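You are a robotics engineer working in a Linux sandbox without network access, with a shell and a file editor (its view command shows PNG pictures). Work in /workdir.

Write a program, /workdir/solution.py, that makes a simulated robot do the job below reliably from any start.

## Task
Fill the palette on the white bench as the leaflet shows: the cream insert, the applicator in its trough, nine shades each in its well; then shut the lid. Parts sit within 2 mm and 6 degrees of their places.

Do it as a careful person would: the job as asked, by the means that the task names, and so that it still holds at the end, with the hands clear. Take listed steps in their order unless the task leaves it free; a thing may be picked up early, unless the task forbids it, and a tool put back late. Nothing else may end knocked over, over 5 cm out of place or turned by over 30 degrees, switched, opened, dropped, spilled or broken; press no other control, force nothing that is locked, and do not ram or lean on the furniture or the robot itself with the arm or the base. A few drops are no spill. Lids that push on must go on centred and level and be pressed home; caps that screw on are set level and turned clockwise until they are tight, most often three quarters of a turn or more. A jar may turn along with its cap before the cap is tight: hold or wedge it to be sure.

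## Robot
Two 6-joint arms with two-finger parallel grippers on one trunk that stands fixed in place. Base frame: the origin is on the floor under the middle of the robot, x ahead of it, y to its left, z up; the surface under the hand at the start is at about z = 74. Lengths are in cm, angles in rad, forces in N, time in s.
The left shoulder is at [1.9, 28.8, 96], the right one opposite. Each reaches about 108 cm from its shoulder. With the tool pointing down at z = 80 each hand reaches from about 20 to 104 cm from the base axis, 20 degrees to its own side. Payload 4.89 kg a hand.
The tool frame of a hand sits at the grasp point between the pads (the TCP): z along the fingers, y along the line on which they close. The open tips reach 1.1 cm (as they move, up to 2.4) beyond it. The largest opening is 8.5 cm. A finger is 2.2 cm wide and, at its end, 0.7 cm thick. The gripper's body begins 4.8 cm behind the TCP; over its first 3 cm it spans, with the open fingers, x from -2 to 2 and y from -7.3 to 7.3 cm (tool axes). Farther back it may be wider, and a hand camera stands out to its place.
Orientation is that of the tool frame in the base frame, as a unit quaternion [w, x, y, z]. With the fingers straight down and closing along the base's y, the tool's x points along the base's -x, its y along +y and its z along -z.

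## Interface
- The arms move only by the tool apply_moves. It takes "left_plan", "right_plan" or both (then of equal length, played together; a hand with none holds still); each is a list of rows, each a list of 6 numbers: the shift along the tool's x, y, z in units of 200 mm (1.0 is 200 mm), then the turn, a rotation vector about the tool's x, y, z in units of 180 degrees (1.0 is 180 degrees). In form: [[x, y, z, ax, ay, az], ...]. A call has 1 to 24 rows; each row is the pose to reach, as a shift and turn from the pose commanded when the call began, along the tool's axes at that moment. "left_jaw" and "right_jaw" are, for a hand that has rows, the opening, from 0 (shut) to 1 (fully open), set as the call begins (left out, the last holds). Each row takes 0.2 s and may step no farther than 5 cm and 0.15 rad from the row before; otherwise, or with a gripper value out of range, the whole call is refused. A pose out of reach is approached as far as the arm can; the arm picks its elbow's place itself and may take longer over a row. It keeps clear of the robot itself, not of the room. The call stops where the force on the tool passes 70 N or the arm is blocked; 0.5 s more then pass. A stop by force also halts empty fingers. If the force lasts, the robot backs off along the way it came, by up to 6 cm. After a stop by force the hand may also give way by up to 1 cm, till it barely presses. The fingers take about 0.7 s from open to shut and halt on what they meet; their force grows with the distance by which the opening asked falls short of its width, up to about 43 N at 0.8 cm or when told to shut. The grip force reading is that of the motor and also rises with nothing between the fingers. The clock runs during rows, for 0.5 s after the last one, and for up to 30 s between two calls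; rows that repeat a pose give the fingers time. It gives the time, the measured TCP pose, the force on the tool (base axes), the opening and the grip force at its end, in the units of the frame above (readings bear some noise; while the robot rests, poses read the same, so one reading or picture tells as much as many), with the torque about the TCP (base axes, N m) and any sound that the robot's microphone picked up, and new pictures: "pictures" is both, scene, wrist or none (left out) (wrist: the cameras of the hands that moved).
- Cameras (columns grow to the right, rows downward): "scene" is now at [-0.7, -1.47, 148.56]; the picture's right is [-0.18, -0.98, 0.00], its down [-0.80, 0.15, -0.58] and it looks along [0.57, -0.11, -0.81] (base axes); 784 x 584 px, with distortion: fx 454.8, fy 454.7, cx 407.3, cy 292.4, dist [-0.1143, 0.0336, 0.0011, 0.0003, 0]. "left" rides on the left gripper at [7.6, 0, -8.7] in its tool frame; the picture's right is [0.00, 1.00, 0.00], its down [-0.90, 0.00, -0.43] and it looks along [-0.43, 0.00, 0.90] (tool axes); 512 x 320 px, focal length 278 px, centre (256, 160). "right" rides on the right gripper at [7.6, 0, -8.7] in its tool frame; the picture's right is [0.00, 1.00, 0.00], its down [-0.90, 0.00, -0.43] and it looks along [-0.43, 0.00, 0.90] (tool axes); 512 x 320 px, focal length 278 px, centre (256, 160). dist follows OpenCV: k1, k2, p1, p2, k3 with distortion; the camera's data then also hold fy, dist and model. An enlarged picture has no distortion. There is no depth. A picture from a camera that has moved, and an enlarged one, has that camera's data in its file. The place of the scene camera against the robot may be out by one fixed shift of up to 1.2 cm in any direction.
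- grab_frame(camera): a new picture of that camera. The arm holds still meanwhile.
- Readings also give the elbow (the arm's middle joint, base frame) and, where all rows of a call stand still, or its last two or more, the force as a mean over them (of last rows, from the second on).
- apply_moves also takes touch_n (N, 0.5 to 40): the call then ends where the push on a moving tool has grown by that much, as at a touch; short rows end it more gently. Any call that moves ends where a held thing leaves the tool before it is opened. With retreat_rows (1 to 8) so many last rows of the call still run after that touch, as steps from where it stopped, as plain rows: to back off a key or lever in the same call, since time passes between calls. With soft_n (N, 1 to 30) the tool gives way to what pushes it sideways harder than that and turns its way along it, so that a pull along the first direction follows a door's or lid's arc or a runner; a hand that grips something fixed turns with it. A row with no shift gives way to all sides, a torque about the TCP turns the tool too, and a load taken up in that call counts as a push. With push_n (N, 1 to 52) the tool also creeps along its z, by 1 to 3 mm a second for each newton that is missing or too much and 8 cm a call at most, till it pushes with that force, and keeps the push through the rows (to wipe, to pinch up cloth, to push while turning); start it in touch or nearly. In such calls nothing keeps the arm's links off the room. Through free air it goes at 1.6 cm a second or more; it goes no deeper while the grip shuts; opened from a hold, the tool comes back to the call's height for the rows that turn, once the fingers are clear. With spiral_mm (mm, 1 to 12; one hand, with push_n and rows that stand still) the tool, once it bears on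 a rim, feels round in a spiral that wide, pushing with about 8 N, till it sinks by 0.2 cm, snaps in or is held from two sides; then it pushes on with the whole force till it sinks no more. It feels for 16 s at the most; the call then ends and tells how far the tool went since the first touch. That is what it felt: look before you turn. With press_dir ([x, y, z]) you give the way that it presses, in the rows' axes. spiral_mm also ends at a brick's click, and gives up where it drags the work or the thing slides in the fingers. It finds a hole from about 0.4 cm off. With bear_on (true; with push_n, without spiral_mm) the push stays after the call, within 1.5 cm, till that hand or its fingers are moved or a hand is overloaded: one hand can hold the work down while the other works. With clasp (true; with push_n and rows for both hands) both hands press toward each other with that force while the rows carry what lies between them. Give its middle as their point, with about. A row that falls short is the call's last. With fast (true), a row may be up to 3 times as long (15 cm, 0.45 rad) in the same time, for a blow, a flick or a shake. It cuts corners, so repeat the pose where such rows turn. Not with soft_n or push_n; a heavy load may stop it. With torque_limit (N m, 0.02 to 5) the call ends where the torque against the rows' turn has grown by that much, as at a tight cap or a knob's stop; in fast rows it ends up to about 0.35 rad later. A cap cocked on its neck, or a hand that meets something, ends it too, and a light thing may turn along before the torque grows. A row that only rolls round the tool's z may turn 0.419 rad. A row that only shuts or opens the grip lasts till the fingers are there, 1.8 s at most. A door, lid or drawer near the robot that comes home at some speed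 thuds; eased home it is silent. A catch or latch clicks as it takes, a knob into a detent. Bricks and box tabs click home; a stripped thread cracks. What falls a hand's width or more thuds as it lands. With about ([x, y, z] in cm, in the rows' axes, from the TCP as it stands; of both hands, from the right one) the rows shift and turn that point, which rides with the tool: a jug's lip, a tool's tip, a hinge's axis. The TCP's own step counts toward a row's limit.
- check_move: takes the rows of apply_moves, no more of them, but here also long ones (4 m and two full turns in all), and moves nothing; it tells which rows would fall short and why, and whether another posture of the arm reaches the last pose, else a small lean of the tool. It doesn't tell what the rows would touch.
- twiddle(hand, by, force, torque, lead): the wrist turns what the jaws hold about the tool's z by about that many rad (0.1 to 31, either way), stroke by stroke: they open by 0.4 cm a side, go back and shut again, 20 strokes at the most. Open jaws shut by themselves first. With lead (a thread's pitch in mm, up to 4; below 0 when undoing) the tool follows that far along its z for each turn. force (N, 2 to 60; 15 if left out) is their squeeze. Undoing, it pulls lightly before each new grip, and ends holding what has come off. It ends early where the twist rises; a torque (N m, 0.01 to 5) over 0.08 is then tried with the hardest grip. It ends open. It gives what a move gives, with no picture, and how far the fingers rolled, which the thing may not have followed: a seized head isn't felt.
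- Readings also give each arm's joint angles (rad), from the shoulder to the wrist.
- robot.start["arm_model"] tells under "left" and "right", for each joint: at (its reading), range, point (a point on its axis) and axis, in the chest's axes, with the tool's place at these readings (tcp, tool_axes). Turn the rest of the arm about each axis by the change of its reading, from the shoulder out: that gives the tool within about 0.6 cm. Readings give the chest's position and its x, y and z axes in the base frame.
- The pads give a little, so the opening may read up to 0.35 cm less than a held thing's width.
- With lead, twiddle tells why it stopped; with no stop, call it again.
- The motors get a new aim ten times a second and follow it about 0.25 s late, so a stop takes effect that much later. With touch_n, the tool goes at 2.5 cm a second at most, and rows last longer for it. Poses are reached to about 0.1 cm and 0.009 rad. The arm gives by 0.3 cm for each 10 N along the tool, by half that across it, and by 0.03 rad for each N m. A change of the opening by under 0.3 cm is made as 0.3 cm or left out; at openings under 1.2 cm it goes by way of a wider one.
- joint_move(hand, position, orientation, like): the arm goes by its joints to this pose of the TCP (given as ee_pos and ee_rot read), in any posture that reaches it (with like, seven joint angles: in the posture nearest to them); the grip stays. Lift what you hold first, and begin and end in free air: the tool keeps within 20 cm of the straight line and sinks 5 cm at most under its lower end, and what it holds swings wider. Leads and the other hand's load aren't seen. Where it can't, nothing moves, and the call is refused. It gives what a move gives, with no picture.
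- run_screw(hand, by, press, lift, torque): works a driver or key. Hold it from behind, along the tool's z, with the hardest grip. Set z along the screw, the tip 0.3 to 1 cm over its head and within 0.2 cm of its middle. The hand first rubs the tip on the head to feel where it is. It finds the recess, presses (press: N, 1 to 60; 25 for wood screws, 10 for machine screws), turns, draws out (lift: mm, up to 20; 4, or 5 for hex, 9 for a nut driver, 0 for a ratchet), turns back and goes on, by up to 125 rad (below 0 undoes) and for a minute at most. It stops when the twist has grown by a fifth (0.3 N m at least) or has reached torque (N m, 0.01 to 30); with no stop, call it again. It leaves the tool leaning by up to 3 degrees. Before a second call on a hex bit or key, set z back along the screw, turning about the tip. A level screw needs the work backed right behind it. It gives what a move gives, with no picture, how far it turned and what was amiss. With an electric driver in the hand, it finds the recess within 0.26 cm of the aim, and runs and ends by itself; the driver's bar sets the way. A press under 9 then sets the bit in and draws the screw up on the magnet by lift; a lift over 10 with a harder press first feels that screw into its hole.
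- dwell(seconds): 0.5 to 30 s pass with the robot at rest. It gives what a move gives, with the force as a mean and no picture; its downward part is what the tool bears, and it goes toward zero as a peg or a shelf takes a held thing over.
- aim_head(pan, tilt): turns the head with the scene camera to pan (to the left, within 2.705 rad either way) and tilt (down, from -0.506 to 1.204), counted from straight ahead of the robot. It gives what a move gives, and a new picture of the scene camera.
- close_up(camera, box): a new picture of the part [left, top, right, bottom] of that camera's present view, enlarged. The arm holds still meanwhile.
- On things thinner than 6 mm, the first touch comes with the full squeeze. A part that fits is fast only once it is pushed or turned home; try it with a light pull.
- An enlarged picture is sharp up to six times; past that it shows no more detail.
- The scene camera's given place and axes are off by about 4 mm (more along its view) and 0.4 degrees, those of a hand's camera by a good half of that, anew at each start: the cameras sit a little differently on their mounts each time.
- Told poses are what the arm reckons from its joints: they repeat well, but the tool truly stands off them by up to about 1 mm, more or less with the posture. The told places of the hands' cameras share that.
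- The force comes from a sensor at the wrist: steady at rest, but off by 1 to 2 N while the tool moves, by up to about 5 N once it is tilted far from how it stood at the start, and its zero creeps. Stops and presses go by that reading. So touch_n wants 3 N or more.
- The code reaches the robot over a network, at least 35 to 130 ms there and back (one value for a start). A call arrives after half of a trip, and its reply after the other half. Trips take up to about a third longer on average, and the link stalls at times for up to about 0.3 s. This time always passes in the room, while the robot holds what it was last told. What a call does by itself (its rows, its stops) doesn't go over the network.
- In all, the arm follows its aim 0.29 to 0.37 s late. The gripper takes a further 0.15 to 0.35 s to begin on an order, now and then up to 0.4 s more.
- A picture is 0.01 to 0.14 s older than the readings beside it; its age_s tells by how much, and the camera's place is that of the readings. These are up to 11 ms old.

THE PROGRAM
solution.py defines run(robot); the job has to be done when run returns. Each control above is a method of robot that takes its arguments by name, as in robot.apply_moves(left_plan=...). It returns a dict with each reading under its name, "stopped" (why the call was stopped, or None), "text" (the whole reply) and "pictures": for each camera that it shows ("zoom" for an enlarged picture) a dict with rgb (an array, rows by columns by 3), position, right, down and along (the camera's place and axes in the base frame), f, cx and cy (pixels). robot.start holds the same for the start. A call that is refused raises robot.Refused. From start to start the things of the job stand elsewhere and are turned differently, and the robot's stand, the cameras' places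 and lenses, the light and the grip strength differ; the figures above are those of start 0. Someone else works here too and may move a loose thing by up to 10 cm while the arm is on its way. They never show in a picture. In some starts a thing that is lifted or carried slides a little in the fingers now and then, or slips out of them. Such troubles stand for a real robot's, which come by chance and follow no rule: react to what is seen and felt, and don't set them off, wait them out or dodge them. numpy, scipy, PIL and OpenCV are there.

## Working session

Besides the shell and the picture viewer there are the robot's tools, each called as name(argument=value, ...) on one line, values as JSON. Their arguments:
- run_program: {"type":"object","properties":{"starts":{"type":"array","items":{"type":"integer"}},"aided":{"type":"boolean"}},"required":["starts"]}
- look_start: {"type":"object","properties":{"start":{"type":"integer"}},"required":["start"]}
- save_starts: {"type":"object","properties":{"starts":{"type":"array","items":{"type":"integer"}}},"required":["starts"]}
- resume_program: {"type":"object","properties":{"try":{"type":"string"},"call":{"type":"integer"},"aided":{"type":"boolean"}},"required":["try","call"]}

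Start 0 reads:
clock: 0.0
left_ee_pos: [59.71, 11.23, 103.45]
left_ee_rot: [0.0, 0.0, 1.0, 0.0]
left_contact_force: [0.0, 0.0, 0.0]
left_wrist_torque: [0.0, 0.0, 0.0]
left_gripper_width: 8.51
left_grip_force: 0.1
left_joint angles: [0.302, 0.293, 0.0, 1.51, 1.803, 1.571, 0.302]
left_elbow: [17.51, 37.7, 136.7]
right_ee_pos: [57.43, -48.03, 104.7]
right_ee_rot: [0.0, 0.0, 1.0, 0.0]
right_contact_force: [0.0, 0.0, 0.0]
right_wrist_torque: [0.0, 0.0, 0.0]
right_gripper_width: 8.51
right_grip_force: 0.0
right_joint angles: [-0.379, 0.047, 0.0, 1.77, 1.817, 1.571, -0.379]
right_elbow: [8.09, -42.08, 138.5]
chest position: [-0.01, 0.01, 96.01]
chest axes: [[1.0, 0.0004, 0.0], [-0.0004, 1.0, 0.0], [0.0, 0.0, 1.0]]
head pan, tilt: [-0.183, 0.949]
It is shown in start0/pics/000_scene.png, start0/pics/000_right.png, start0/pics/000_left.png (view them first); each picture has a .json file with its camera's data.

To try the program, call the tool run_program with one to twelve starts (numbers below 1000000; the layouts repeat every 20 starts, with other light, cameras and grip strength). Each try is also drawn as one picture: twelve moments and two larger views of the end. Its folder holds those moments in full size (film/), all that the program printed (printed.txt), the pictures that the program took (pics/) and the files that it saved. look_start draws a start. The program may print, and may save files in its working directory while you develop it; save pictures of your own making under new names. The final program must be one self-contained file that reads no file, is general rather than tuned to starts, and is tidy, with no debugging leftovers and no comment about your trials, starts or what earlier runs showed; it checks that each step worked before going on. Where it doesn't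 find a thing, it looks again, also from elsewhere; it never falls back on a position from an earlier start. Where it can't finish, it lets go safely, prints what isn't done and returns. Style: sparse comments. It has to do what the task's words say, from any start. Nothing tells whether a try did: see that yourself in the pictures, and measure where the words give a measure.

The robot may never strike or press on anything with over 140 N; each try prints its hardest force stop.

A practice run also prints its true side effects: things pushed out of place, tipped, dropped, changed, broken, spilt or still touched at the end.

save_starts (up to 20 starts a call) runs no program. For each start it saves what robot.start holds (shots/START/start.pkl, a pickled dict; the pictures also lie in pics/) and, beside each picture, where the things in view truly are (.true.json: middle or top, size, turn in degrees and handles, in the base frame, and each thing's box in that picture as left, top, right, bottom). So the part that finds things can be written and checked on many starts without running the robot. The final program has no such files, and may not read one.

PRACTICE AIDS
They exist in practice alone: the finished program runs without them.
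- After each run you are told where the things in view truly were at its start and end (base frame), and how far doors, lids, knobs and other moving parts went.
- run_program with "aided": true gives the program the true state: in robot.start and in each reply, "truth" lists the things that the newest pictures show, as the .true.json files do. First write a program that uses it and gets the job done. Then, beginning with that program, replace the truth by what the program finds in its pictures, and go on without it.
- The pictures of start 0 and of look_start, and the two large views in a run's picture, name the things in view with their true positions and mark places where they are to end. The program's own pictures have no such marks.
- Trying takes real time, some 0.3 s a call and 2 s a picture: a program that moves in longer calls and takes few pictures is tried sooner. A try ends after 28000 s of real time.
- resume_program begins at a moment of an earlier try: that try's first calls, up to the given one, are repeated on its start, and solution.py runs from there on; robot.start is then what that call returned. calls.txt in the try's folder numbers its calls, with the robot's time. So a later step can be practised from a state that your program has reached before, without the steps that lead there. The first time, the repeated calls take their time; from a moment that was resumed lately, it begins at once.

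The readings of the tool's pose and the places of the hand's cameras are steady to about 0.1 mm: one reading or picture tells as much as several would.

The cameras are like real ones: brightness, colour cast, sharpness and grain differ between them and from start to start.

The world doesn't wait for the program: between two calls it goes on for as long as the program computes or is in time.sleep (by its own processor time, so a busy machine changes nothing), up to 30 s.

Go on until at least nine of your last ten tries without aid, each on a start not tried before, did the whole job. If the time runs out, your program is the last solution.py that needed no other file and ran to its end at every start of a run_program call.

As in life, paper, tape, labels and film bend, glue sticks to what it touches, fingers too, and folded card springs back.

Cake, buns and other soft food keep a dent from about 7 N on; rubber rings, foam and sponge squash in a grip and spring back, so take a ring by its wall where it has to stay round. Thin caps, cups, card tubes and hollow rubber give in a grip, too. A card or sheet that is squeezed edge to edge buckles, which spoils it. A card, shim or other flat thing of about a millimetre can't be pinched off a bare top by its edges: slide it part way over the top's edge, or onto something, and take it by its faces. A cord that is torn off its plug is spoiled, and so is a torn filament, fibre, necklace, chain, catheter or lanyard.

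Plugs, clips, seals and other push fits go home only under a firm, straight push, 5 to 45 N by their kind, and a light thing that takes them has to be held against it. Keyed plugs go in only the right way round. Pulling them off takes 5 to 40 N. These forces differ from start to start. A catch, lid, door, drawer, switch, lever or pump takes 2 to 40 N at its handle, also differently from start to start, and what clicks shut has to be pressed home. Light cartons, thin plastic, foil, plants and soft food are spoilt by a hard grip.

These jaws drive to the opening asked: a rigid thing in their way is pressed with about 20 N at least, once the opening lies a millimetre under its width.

```bash
cd /workdir; ls -laR . | head -50; cat start0/pics/*.json; nproc; free -g; python3 -c "import cv2, scipy, numpy; print(cv2.__version__, scipy.__version__, numpy.__version__)"
```

```text
.:
total 16
drwxr-xr-x  4 agent agent 4096 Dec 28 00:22 .
drwxr-xr-x 22 root  root  4096 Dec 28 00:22 ..
drwxr-xr-x  2 agent agent 4096 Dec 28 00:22 pics
drwxr-xr-x  3 agent agent 4096 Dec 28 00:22 start0

./pics:
total 8
drwxr-xr-x 2 agent agent 4096 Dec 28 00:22 .
drwxr-xr-x 4 agent agent 4096 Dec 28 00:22 ..

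./start0:
total 12
drwxr-xr-x 3 agent agent 4096 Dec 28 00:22 .
drwxr-xr-x 4 agent agent 4096 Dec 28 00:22 ..
drwxr-xr-x 2 agent agent 4096 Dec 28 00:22 pics

./start0/pics:
total 1032
drwxr-xr-x 2 agent agent   4096 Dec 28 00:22 .
drwxr-xr-x 3 agent agent   4096 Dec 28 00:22 ..
-rw-r--r-- 1 agent agent    194 Jan  1  1970 000_left.json
-rw-r--r-- 1 agent agent 202185 Jan  1  1970 000_left.png
-rw-r--r-- 1 agent agent    193 Jan  1  1970 000_right.json
-rw-r--r-- 1 agent agent 201746 Jan  1  1970 000_right.png
-rw-r--r-- 1 agent agent    273 Jan  1  1970 000_scene.json
-rw-r--r-- 1 agent agent 626590 Jan  1  1970 000_scene.png
{"position": [52.13, 11.22, 112.23], "right": [-0.0018, 1.0, -0.0005], "down": [0.9028, 0.0018, 0.4302], "along": [0.4302, 0.0004, -0.9028], "f": 278.3, "cx": 256.0, "cy": 160.0, "age_s": 0.025}{"position": [49.94, -48.07, 113.32], "right": [-0.002, 1.0, 0.0004], "down": [0.9025, 0.0016, 0.4308], "along": [0.4308, 0.0012, -0.9025], "f": 278.3, "cx": 256.0, "cy": 160.0, "age_s": 0.053}{"position": [-0.7, -1.47, 148.56], "right": [-0.1824, -0.9832, 0.0], "down": [-0.7997, 0.1484, -0.5817], "along": [0.572, -0.1061, -0.8134], "f": 454.8, "cx": 407.3, "cy": 292.4, "fy": 454.7, "dist": [-0.1143, 0.0336, 0.0011, 0.0003, 0], "model": "radial", "age_s": 0.051}2
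               total        used        free      shared  buff/cache   available
Mem:               3           0           3           0           0           3
Swap:              0           0           0
4.12.0 1.16.1 2.3.5
```

View /workdir/start0/pics/000_scene.png

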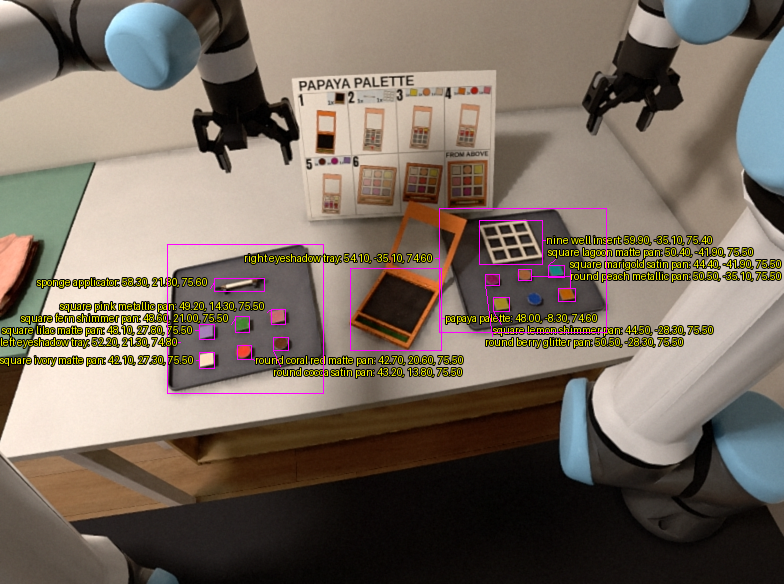

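View /workdir/start0/pics/000_right.png

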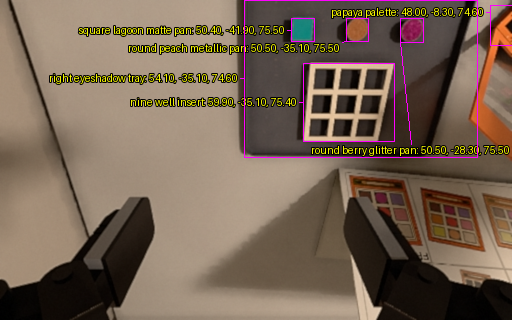

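View /workdir/start0/pics/000_left.png

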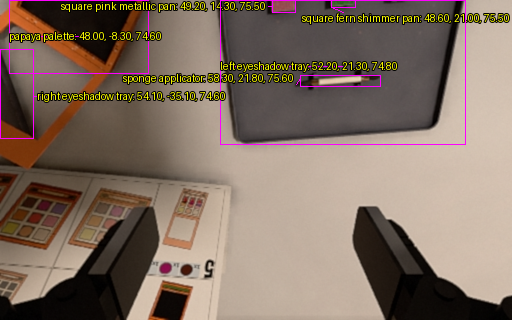

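save_starts(starts=[0,1,2,3,4,5,6,7,8,9,10,11,12,13,14,15,16,17,18,19])

```text
shots/0: start.pkl, pics/000_scene.true.json, pics/000_right.true.json, pics/000_left.true.json
shots/1: start.pkl, pics/000_scene.true.json, pics/000_right.true.json, pics/000_left.true.json
shots/2: start.pkl, pics/000_scene.true.json, pics/000_right.true.json, pics/000_left.true.json
shots/3: start.pkl, pics/000_scene.true.json, pics/000_right.true.json, pics/000_left.true.json
shots/4: start.pkl, pics/000_scene.true.json, pics/000_right.true.json, pics/000_left.true.json
shots/5: start.pkl, pics/000_scene.true.json, pics/000_right.true.json, pics/000_left.true.json
shots/6: start.pkl, pics/000_scene.true.json, pics/000_right.true.json, pics/000_left.true.json
shots/7: start.pkl, pics/000_scene.true.json, pics/000_right.true.json, pics/000_left.true.json
shots/8: start.pkl, pics/000_scene.true.json, pics/000_right.true.json, pics/000_left.true.json
shots/9: start.pkl, pics/000_scene.true.json, pics/000_right.true.json, pics/000_left.true.json
shots/10: start.pkl, pics/000_scene.true.json, pics/000_right.true.json, pics/000_left.true.json
shots/11: start.pkl, pics/000_scene.true.json, pics/000_right.true.json, pics/000_left.true.json
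shots/12: start.pkl, pics/000_scene.true.json, pics/000_right.true.json, pics/000_left.true.json
shots/13: start.pkl, pics/000_scene.true.json, pics/000_right.true.json, pics/000_left.true.json
shots/14: start.pkl, pics/000_scene.true.json, pics/000_right.true.json, pics/000_left.true.json
shots/15: start.pkl, pics/000_scene.true.json, pics/000_right.true.json, pics/000_left.true.json
shots/16: start.pkl, pics/000_scene.true.json, pics/000_right.true.json, pics/000_left.true.json
shots/17: start.pkl, pics/000_scene.true.json, pics/000_right.true.json, pics/000_left.true.json
shots/18: start.pkl, pics/000_scene.true.json, pics/000_right.true.json, pics/000_left.true.json
shots/19: start.pkl, pics/000_scene.true.json, pics/000_right.true.json, pics/000_left.true.json
```

```bash
cd /workdir; ls -la shots/0 shots/0/pics; cat shots/0/pics/000_scene.true.json; python3 -c "
import pickle
d=pickle.load(open('shots/0/start.pkl','rb'))
for k,v in d.items():
    if k=='pictures':
        for c,p in v.items(): print(c,{a:(b if a!='rgb' else b.shape) for a,b in p.items()})
    else: print(k,repr(v))
"
```

```text
shots/0:
total 2320
drwxr-xr-x  3 agent agent    4096 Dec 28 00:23 .
drwxr-xr-x 22 agent agent    4096 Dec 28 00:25 ..
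drwxr-xr-x  2 agent agent    4096 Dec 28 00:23 pics
-rw-r--r--  1 agent agent 2361466 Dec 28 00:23 start.pkl

shots/0/pics:
total 1036
drwxr-xr-x 2 agent agent   4096 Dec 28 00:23 .
drwxr-xr-x 3 agent agent   4096 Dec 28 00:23 ..
-rw-r--r-- 1 agent agent    194 Jan  1  1970 000_left.json
-rw-r--r-- 1 agent agent 200490 Jan  1  1970 000_left.png
-rw-r--r-- 1 agent agent   2494 Jan  1  1970 000_left.true.json
-rw-r--r-- 1 agent agent    193 Jan  1  1970 000_right.json
-rw-r--r-- 1 agent agent 197461 Jan  1  1970 000_right.png
-rw-r--r-- 1 agent agent   2502 Jan  1  1970 000_right.true.json
-rw-r--r-- 1 agent agent    273 Jan  1  1970 000_scene.json
-rw-r--r-- 1 agent agent 625150 Jan  1  1970 000_scene.png
-rw-r--r-- 1 agent agent   2804 Jan  1  1970 000_scene.true.json
{"time_s": 0.0, "things": [{"name": "papaya palette", "centre": [48.0, -8.3, 74.6], "size": [12.4, 14.5, 1.2], "yaw": -127.0, "tilt": 0, "foot_top_z": [74.0, 75.2], "box": [350, 268, 441, 350]}, {"name": "nine well insert", "centre": [59.9, -35.1, 75.4], "size": [10.9, 10.9, 0.3], "yaw": -90.0, "tilt": 0, "foot_top_z": [75.3, 75.6], "box": [479, 220, 542, 264]}, {"name": "square ivory matte pan", "centre": [42.1, 27.3, 75.5], "size": [2.6, 2.6, 0.4], "yaw": -85.0, "tilt": 0, "foot_top_z": [75.3, 75.6], "box": [199, 352, 214, 368]}, {"name": "round peach metallic pan", "centre": [50.5, -35.1, 75.5], "size": [2.6, 2.6, 0.4], "yaw": -90.0, "tilt": 0, "foot_top_z": [75.3, 75.6], "box": [518, 269, 531, 280]}, {"name": "square lemon shimmer pan", "centre": [44.5, -28.3, 75.5], "size": [2.6, 2.6, 0.4], "yaw": -90.0, "tilt": 0, "foot_top_z": [75.3, 75.6], "box": [493, 297, 509, 311]}, {"name": "square pink metallic pan", "centre": [49.2, 14.3, 75.5], "size": [2.6, 2.6, 0.4], "yaw": -85.0, "tilt": 0, "foot_top_z": [75.3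, 75.6], "box": [271, 309, 285, 324]}, {"name": "round coral red matte pan", "centre": [42.7, 20.6, 75.5], "size": [2.6, 2.6, 0.4], "yaw": -85.0, "tilt": 0, "foot_top_z": [75.3, 75.6], "box": [237, 345, 251, 359]}, {"name": "square marigold satin pan", "centre": [44.4, -41.9, 75.5], "size": [2.6, 2.6, 0.4], "yaw": -90.0, "tilt": 0, "foot_top_z": [75.3, 75.6], "box": [558, 288, 575, 301]}, {"name": "square lilac matte pan", "centre": [48.1, 27.8, 75.5], "size": [2.6, 2.6, 0.4], "yaw": -85.0, "tilt": 0, "foot_top_z": [75.3, 75.6], "box": [199, 324, 214, 339]}, {"name": "round berry glitter pan", "centre": [50.5, -28.3, 75.5], "size": [2.6, 2.6, 0.4], "yaw": -90.0, "tilt": 0, "foot_top_z": [75.3, 75.6], "box": [485, 274, 499, 285]}, {"name": "round cocoa satin pan", "centre": [43.2, 13.8, 75.5], "size": [2.6, 2.6, 0.4], "yaw": -85.0, "tilt": 0, "foot_top_z": [75.3, 75.6], "box": [273, 337, 288, 350]}, {"name": "sponge applicator", "centre": [58.3, 21.8, 75.6], "size": [0.7, 0.7, 10.1], "yaw": -175.0, "tilt": 90, "foot_top_z": [75.2, 76.1], "box": [214, 278, 264, 291]}, {"name": "square lagoon matte pan", "centre": [50.4, -41.9, 75.5], "size": [2.6, 2.6, 0.4], "yaw": -90.0, "tilt": 0, "foot_top_z": [75.3, 75.6], "box": [548, 265, 564, 277]}, {"name": "square fern shimmer pan", "centre": [48.6, 21.0, 75.5], "size": [2.6, 2.6, 0.4], "yaw": -85.0, "tilt": 0, "foot_top_z": [75.3, 75.6], "box": [235, 316, 249, 332]}, {"name": "left eyeshadow tray", "centre": [52.2, 21.3, 74.8], "size": [28.0, 28.0, 1.7], "yaw": -85.0, "tilt": 0, "foot_top_z": [74.0, 75.7], "box": [167, 244, 323, 393]}, {"name": "right eyeshadow tray", "centre": [54.1, -35.1, 74.6], "size": [28.0, 28.0, 1.3], "yaw": -90.0, "tilt": 0, "foot_top_z": [74.0, 75.3], "box": [439, 208, 606, 332]}]}stopped None
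text 'clock: 0.0\nleft_ee_pos: [59.71, 11.23, 103.45]\nleft_ee_rot: [0.0, 0.0, 1.0, 0.0]\nleft_contact_force: [0.0, 0.0, 0.0]\nleft_wrist_torque: [0.0, 0.0, 0.0]\nleft_gripper_width: 8.51\nleft_grip_force: 0.1\nleft_joint angles: [0.302, 0.293, 0.0, 1.51, 1.803, 1.571, 0.302]\nleft_elbow: [17.51, 37.7, 136.7]\nright_ee_pos: [57.43, -48.03, 104.7]\nright_ee_rot: [0.0, 0.0, 1.0, 0.0]\nright_contact_force: [0.0, 0.0, 0.0]\nright_wrist_torque: [0.0, 0.0, 0.0]\nright_gripper_width: 8.51\nright_grip_force: 0.0\nright_joint angles: [-0.379, 0.047, 0.0, 1.77, 1.817, 1.571, -0.379]\nright_elbow: [8.09, -42.08, 138.5]\nchest position: [-0.01, 0.01, 96.01]\nchest axes: [[1.0, 0.0004, 0.0], [-0.0004, 1.0, 0.0], [0.0, 0.0, 1.0]]\nhead pan, tilt: [-0.183, 0.949]'
clock 0.0
left_ee_pos [59.71, 11.23, 103.45]
left_ee_rot [0.0, 0.0, 1.0, 0.0]
left_contact_force [0.0, 0.0, 0.0]
left_wrist_torque [0.0, 0.0, 0.0]
left_gripper_width 8.51
left_grip_force 0.1
left_joint angles [0.302, 0.293, 0.0, 1.51, 1.803, 1.571, 0.302]
left_elbow [17.51, 37.7, 136.7]
right_ee_pos [57.43, -48.03, 104.7]
right_ee_rot [0.0, 0.0, 1.0, 0.0]
right_contact_force [0.0, 0.0, 0.0]
right_wrist_torque [0.0, 0.0, 0.0]
right_gripper_width 8.51
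right_grip_force 0.0
right_joint angles [-0.379, 0.047, 0.0, 1.77, 1.817, 1.571, -0.379]
right_elbow [8.09, -42.08, 138.5]
chest position [-0.01, 0.01, 96.01]
chest axes [[1.0, 0.0004, 0.0], [-0.0004, 1.0, 0.0], [0.0, 0.0, 1.0]]
head pan, tilt [-0.183, 0.949]
scene {'position': array([ -0.7 ,  -1.47, 148.56]), 'right': array([-0.1824, -0.9832,  0.    ]), 'down': array([-0.7997,  0.1484, -0.5817]), 'along': array([ 0.572 , -0.1061, -0.8134]), 'f': 454.8, 'cx': 407.3, 'cy': 292.4, 'fy': 454.7, 'dist': array([-0.1143,  0.0336,  0.0011,  0.0003,  0.    ]), 'model': 'radial', 'age_s': 0.051, 'rgb': (584, 784, 3)}
right {'position': array([ 49.94, -48.07, 113.32]), 'right': array([-2.e-03,  1.e+00,  4.e-04]), 'down': array([0.9025, 0.0016, 0.4308]), 'along': array([ 0.4308,  0.0012, -0.9025]), 'f': 278.3, 'cx': 256.0, 'cy': 160.0, 'age_s': 0.053, 'rgb': (320, 512, 3)}
left {'position': array([ 52.13,  11.22, 112.23]), 'right': array([-1.8e-03,  1.0e+00, -5.0e-04]), 'down': array([0.9028, 0.0018, 0.4302]), 'along': array([ 4.302e-01,  4.000e-04, -9.028e-01]), 'f': 278.3, 'cx': 256.0, 'cy': 160.0, 'age_s': 0.025, 'rgb': (320, 512, 3)}
arm_model {'left': {'at': [0.30212, 0.29374, 0.0, 1.50954, 1.80345, 1.5701, 0.30247], 'range': [[-2.96706, 2.96706], [-1.65806, 1.95477], [0.0, 0.0], [0.03491, 2.86234], [-1.15192, 4.76475], [-2.96706, 2.96706], [-3.05433, 3.05433]], 'point': [[6.0, 42.0, 0.0], [1.89, 28.82, 0.0], [1.89, 28.82, 0.0], [17.54, 37.67, 40.68], [53.96, 26.32, 31.65], [50.18, 14.2, 31.65], [59.73, 11.22, 21.65]], 'axis': [[0.0, 0.0, -1.0], [0.2975, 0.9547, 0.0], [0.0, 0.0, 0.0], [0.2975, 0.9547, 0.0], [-0.2975, -0.9547, 0.0], [0.9547, -0.2975, 0.0003], [-0.0001, 0.0007, 1.0]], 'slides': [False, False, False, False, False, False, False], 'tcp': [59.73, 11.21, 7.45], 'tool_axes':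 [[-1.0, -0.0003, -0.0001], [-0.0003, 1.0, -0.0007], [0.0001, -0.0007, -1.0]]}, 'right': {'at': [-0.37943, 0.04643, 0.0, 1.77046, 1.81706, 1.57045, -0.37926], 'range': [[-2.96706, 2.96706], [-1.65806, 1.95477], [0.0, 0.0], [0.03491, 2.86234], [-1.15192, 4.76475], [-2.96706, 2.96706], [-3.05433, 3.05433]], 'point': [[6.0, -42.0, 0.0], [11.11, -29.18, 0.0], [11.11, -29.18, 0.0], [8.09, -42.08, 42.45], [43.41, -56.16, 32.91], [48.11, -44.37, 32.91], [57.41, -48.07, 22.91]], 'axis': [[0.0, 0.0, 1.0], [0.3704, 0.9289, 0.0], [0.0, 0.0, 0.0], [0.3704, 0.9289, 0.0], [-0.3704, -0.9289, 0.0], [-0.9289, 0.3704, -0.0003], [0.0004, 0.0002, -1.0]], 'slides': [False, False, False, False, False, False, False], 'tcp': [57.41, -48.07, 8.7], 'tool_axes': [[-1.0, 0.0002, -0.0004], [0.0002, 1.0, 0.0002], [0.0004, 0.0002, -1.0]]}}
```

```bash
cd /workdir; python3 -c "
import json,pickle
for s in range(20):
    t=json.load(open(f'shots/{s}/pics/000_scene.true.json'))['things']
    d=pickle.load(open(f'shots/{s}/start.pkl','rb'))
    print('---',s,d['left_ee_pos'],d['right_ee_pos'],d['head pan, tilt'],d['chest position'])
    for o in t: print('  ',o['name'],o['centre'],o['size'],o['yaw'],o['foot_top_z'])
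" > layouts.txt; head -120 layouts.txt; 
python3 -c "
from PIL import Image
for k in range(0,20,4):
    W=Image.new('RGB',(784*2,584*2))
    for i in range(4):
        W.paste(Image.open(f'shots/{k+i}/pics/000_scene.png'),((i%2)*784,(i//2)*584))
    W.save(f'pics/m{k}.png')
"
```

```text
--- 0 [59.71, 11.23, 103.45] [57.43, -48.03, 104.7] [-0.183, 0.949] [-0.01, 0.01, 96.01]
   papaya palette [48.0, -8.3, 74.6] [12.4, 14.5, 1.2] -127.0 [74.0, 75.2]
   nine well insert [59.9, -35.1, 75.4] [10.9, 10.9, 0.3] -90.0 [75.3, 75.6]
   square ivory matte pan [42.1, 27.3, 75.5] [2.6, 2.6, 0.4] -85.0 [75.3, 75.6]
   round peach metallic pan [50.5, -35.1, 75.5] [2.6, 2.6, 0.4] -90.0 [75.3, 75.6]
   square lemon shimmer pan [44.5, -28.3, 75.5] [2.6, 2.6, 0.4] -90.0 [75.3, 75.6]
   square pink metallic pan [49.2, 14.3, 75.5] [2.6, 2.6, 0.4] -85.0 [75.3, 75.6]
   round coral red matte pan [42.7, 20.6, 75.5] [2.6, 2.6, 0.4] -85.0 [75.3, 75.6]
   square marigold satin pan [44.4, -41.9, 75.5] [2.6, 2.6, 0.4] -90.0 [75.3, 75.6]
   square lilac matte pan [48.1, 27.8, 75.5] [2.6, 2.6, 0.4] -85.0 [75.3, 75.6]
   round berry glitter pan [50.5, -28.3, 75.5] [2.6, 2.6, 0.4] -90.0 [75.3, 75.6]
   round cocoa satin pan [43.2, 13.8, 75.5] [2.6, 2.6, 0.4] -85.0 [75.3, 75.6]
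   sponge applicator [58.3, 21.8, 75.6] [0.7, 0.7, 10.1] -175.0 [75.2, 76.1]
   square lagoon matte pan [50.4, -41.9, 75.5] [2.6, 2.6, 0.4] -90.0 [75.3, 75.6]
   square fern shimmer pan [48.6, 21.0, 75.5] [2.6, 2.6, 0.4] -85.0 [75.3, 75.6]
   left eyeshadow tray [52.2, 21.3, 74.8] [28.0, 28.0, 1.7] -85.0 [74.0, 75.7]
   right eyeshadow tray [54.1, -35.1, 74.6] [28.0, 28.0, 1.3] -90.0 [74.0, 75.3]
--- 1 [55.86, 4.6, 102.35] [51.51, -44.75, 102.49] [-0.129, 0.979] [0.01, -0.0, 95.99]
   papaya palette [42.5, -9.0, 74.6] [12.4, 14.5, 1.2] -174.0 [74.0, 75.2]
   nine well insert [56.2, -34.3, 75.4] [10.9, 10.9, 0.3] -86.0 [75.3, 75.6]
   square ivory matte pan [44.3, 30.7, 75.5] [2.6, 2.6, 0.4] -95.0 [75.3, 75.6]
   round peach metallic pan [46.8, -35.0, 75.5] [2.6, 2.6, 0.4] -86.0 [75.3, 75.6]
   square lemon shimmer pan [40.4, -28.6, 75.5] [2.6, 2.6, 0.4] -86.0 [75.3, 75.6]
   square pink metallic pan [49.2, 16.7, 75.5] [2.6, 2.6, 0.4] -95.0 [75.3, 75.6]
   round coral red matte pan [43.8, 24.0, 75.5] [2.6, 2.6, 0.4] -95.0 [75.3, 75.6]
   square marigold satin pan [41.3, -42.1, 75.5] [2.6, 2.6, 0.4] -86.0 [75.3, 75.6]
   square lilac matte pan [50.3, 30.3, 75.5] [2.6, 2.6, 0.4] -95.0 [75.3, 75.6]
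   round berry glitter pan [46.4, -28.2, 75.5] [2.6, 2.6, 0.4] -86.0 [75.3, 75.6]
   round cocoa satin pan [43.2, 17.2, 75.5] [2.6, 2.6, 0.4] -95.0 [75.3, 75.6]
   sponge applicator [59.4, 22.7, 75.6] [0.7, 0.7, 10.1] 175.0 [75.2, 76.1]
   square lagoon matte pan [47.3, -41.7, 75.5] [2.6, 2.6, 0.4] -86.0 [75.3, 75.6]
   right eyeshadow tray [50.4, -34.7, 74.6] [28.0, 28.0, 1.3] -86.0 [74.0, 75.3]
   round cobalt metallic pan [40.8, -35.4, 75.5] [2.6, 2.6, 0.4] -86.0 [75.3, 75.6]Traceback (most recent call last):
  File "<string>", line 7, in <module>
    for o in t: print('  ',o['name'],o['centre'],o['size'],o['yaw'],o['foot_top_z'])
                                                 ~^^^^^^^^
KeyError: 'size'
```

View /workdir/pics/m0.png

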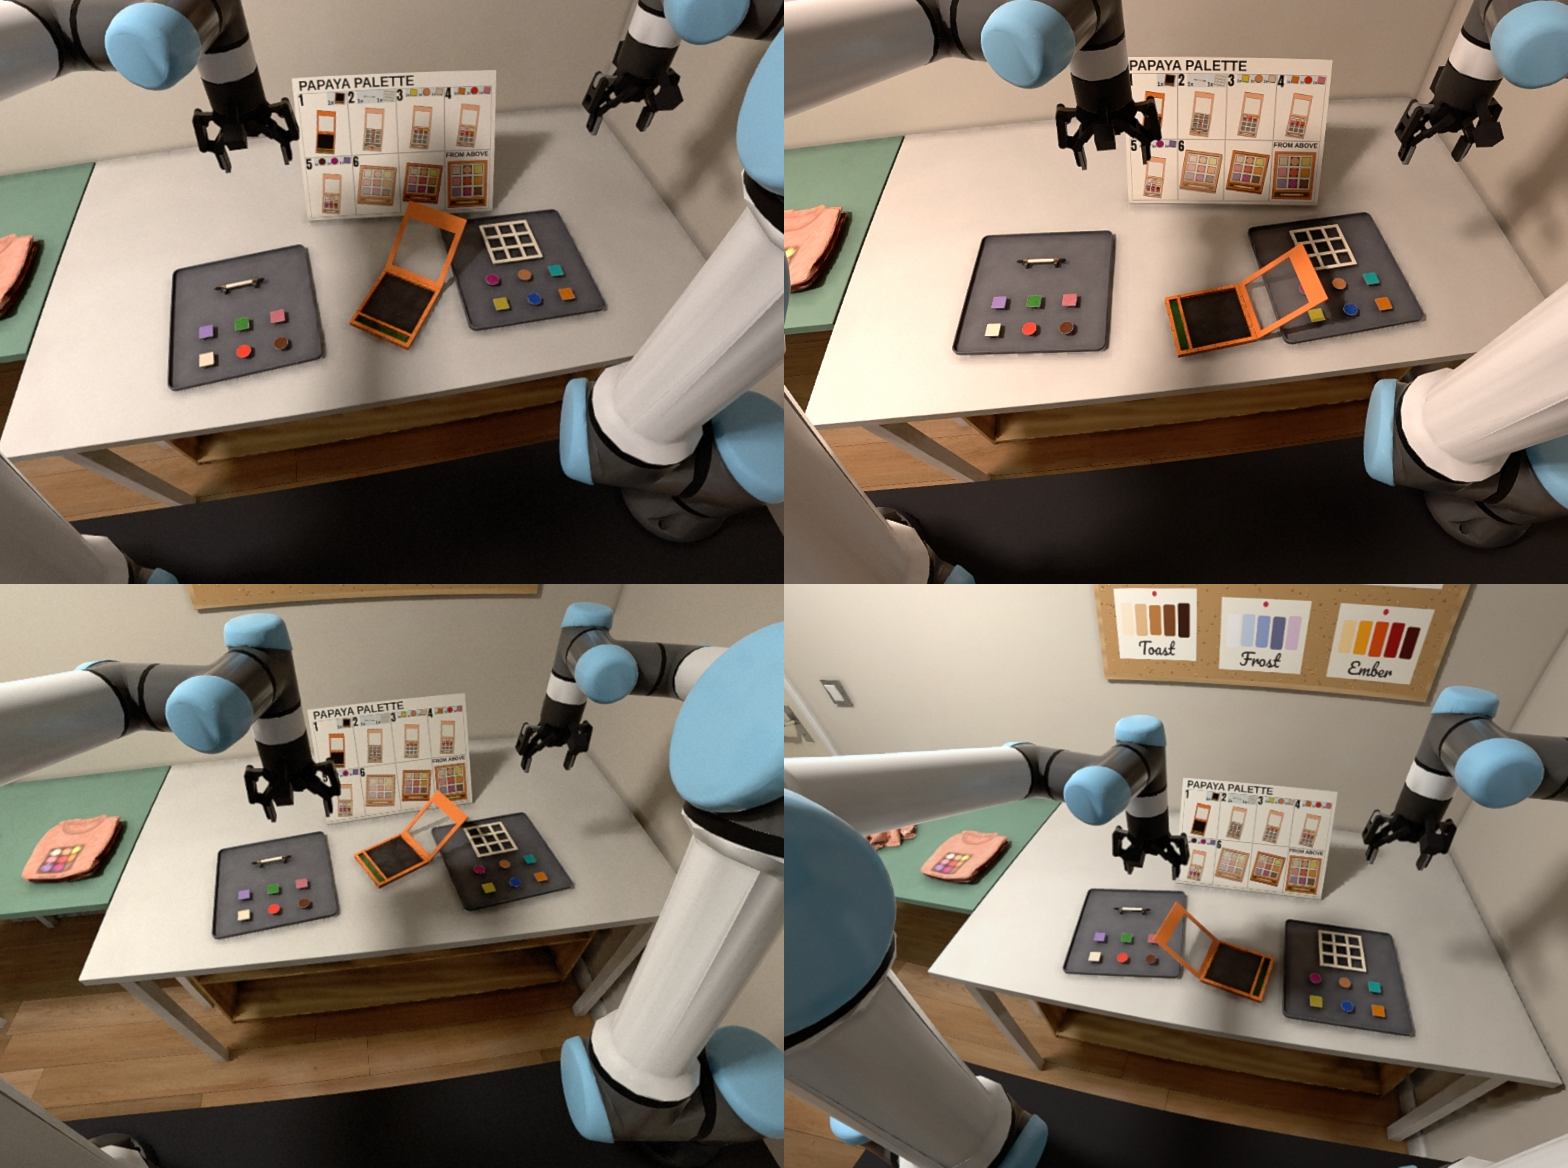

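```bash
cd /workdir; python3 -c "
import json,pickle
for s in range(20):
    t=json.load(open(f'shots/{s}/pics/000_scene.true.json'))['things']
    d=pickle.load(open(f'shots/{s}/start.pkl','rb'))
    T={o['name']:o for o in t}
    print(s,'L',d['left_ee_pos'],'R',d['right_ee_pos'],d['head pan, tilt'],'| pal',T['papaya palette']['centre'],T['papaya palette']['yaw'],'| LT',T['left eyeshadow tray']['centre'],T['left eyeshadow tray']['yaw'],'| RT',T['right eyeshadow tray']['centre'],T['right eyeshadow tray']['yaw'], len(t))
    for o in t:
        if 'size' not in o or not any(k in o['name'] for k in ('pan','tray','palette','insert','applicator')): print('     ',o)
"
```

```text
0 L [59.71, 11.23, 103.45] R [57.43, -48.03, 104.7] [-0.183, 0.949] | pal [48.0, -8.3, 74.6] -127.0 | LT [52.2, 21.3, 74.8] -85.0 | RT [54.1, -35.1, 74.6] -90.0 16Traceback (most recent call last):
  File "<string>", line 7, in <module>
    print(s,'L',d['left_ee_pos'],'R',d['right_ee_pos'],d['head pan, tilt'],'| pal',T['papaya palette']['centre'],T['papaya palette']['yaw'],'| LT',T['left eyeshadow tray']['centre'],T['left eyeshadow tray']['yaw'],'| RT',T['right eyeshadow tray']['centre'],T['right eyeshadow tray']['yaw'], len(t))
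                                                                                                                                                   ~^^^^^^^^^^^^^^^^^^^^^^^
KeyError: 'left eyeshadow tray'
```

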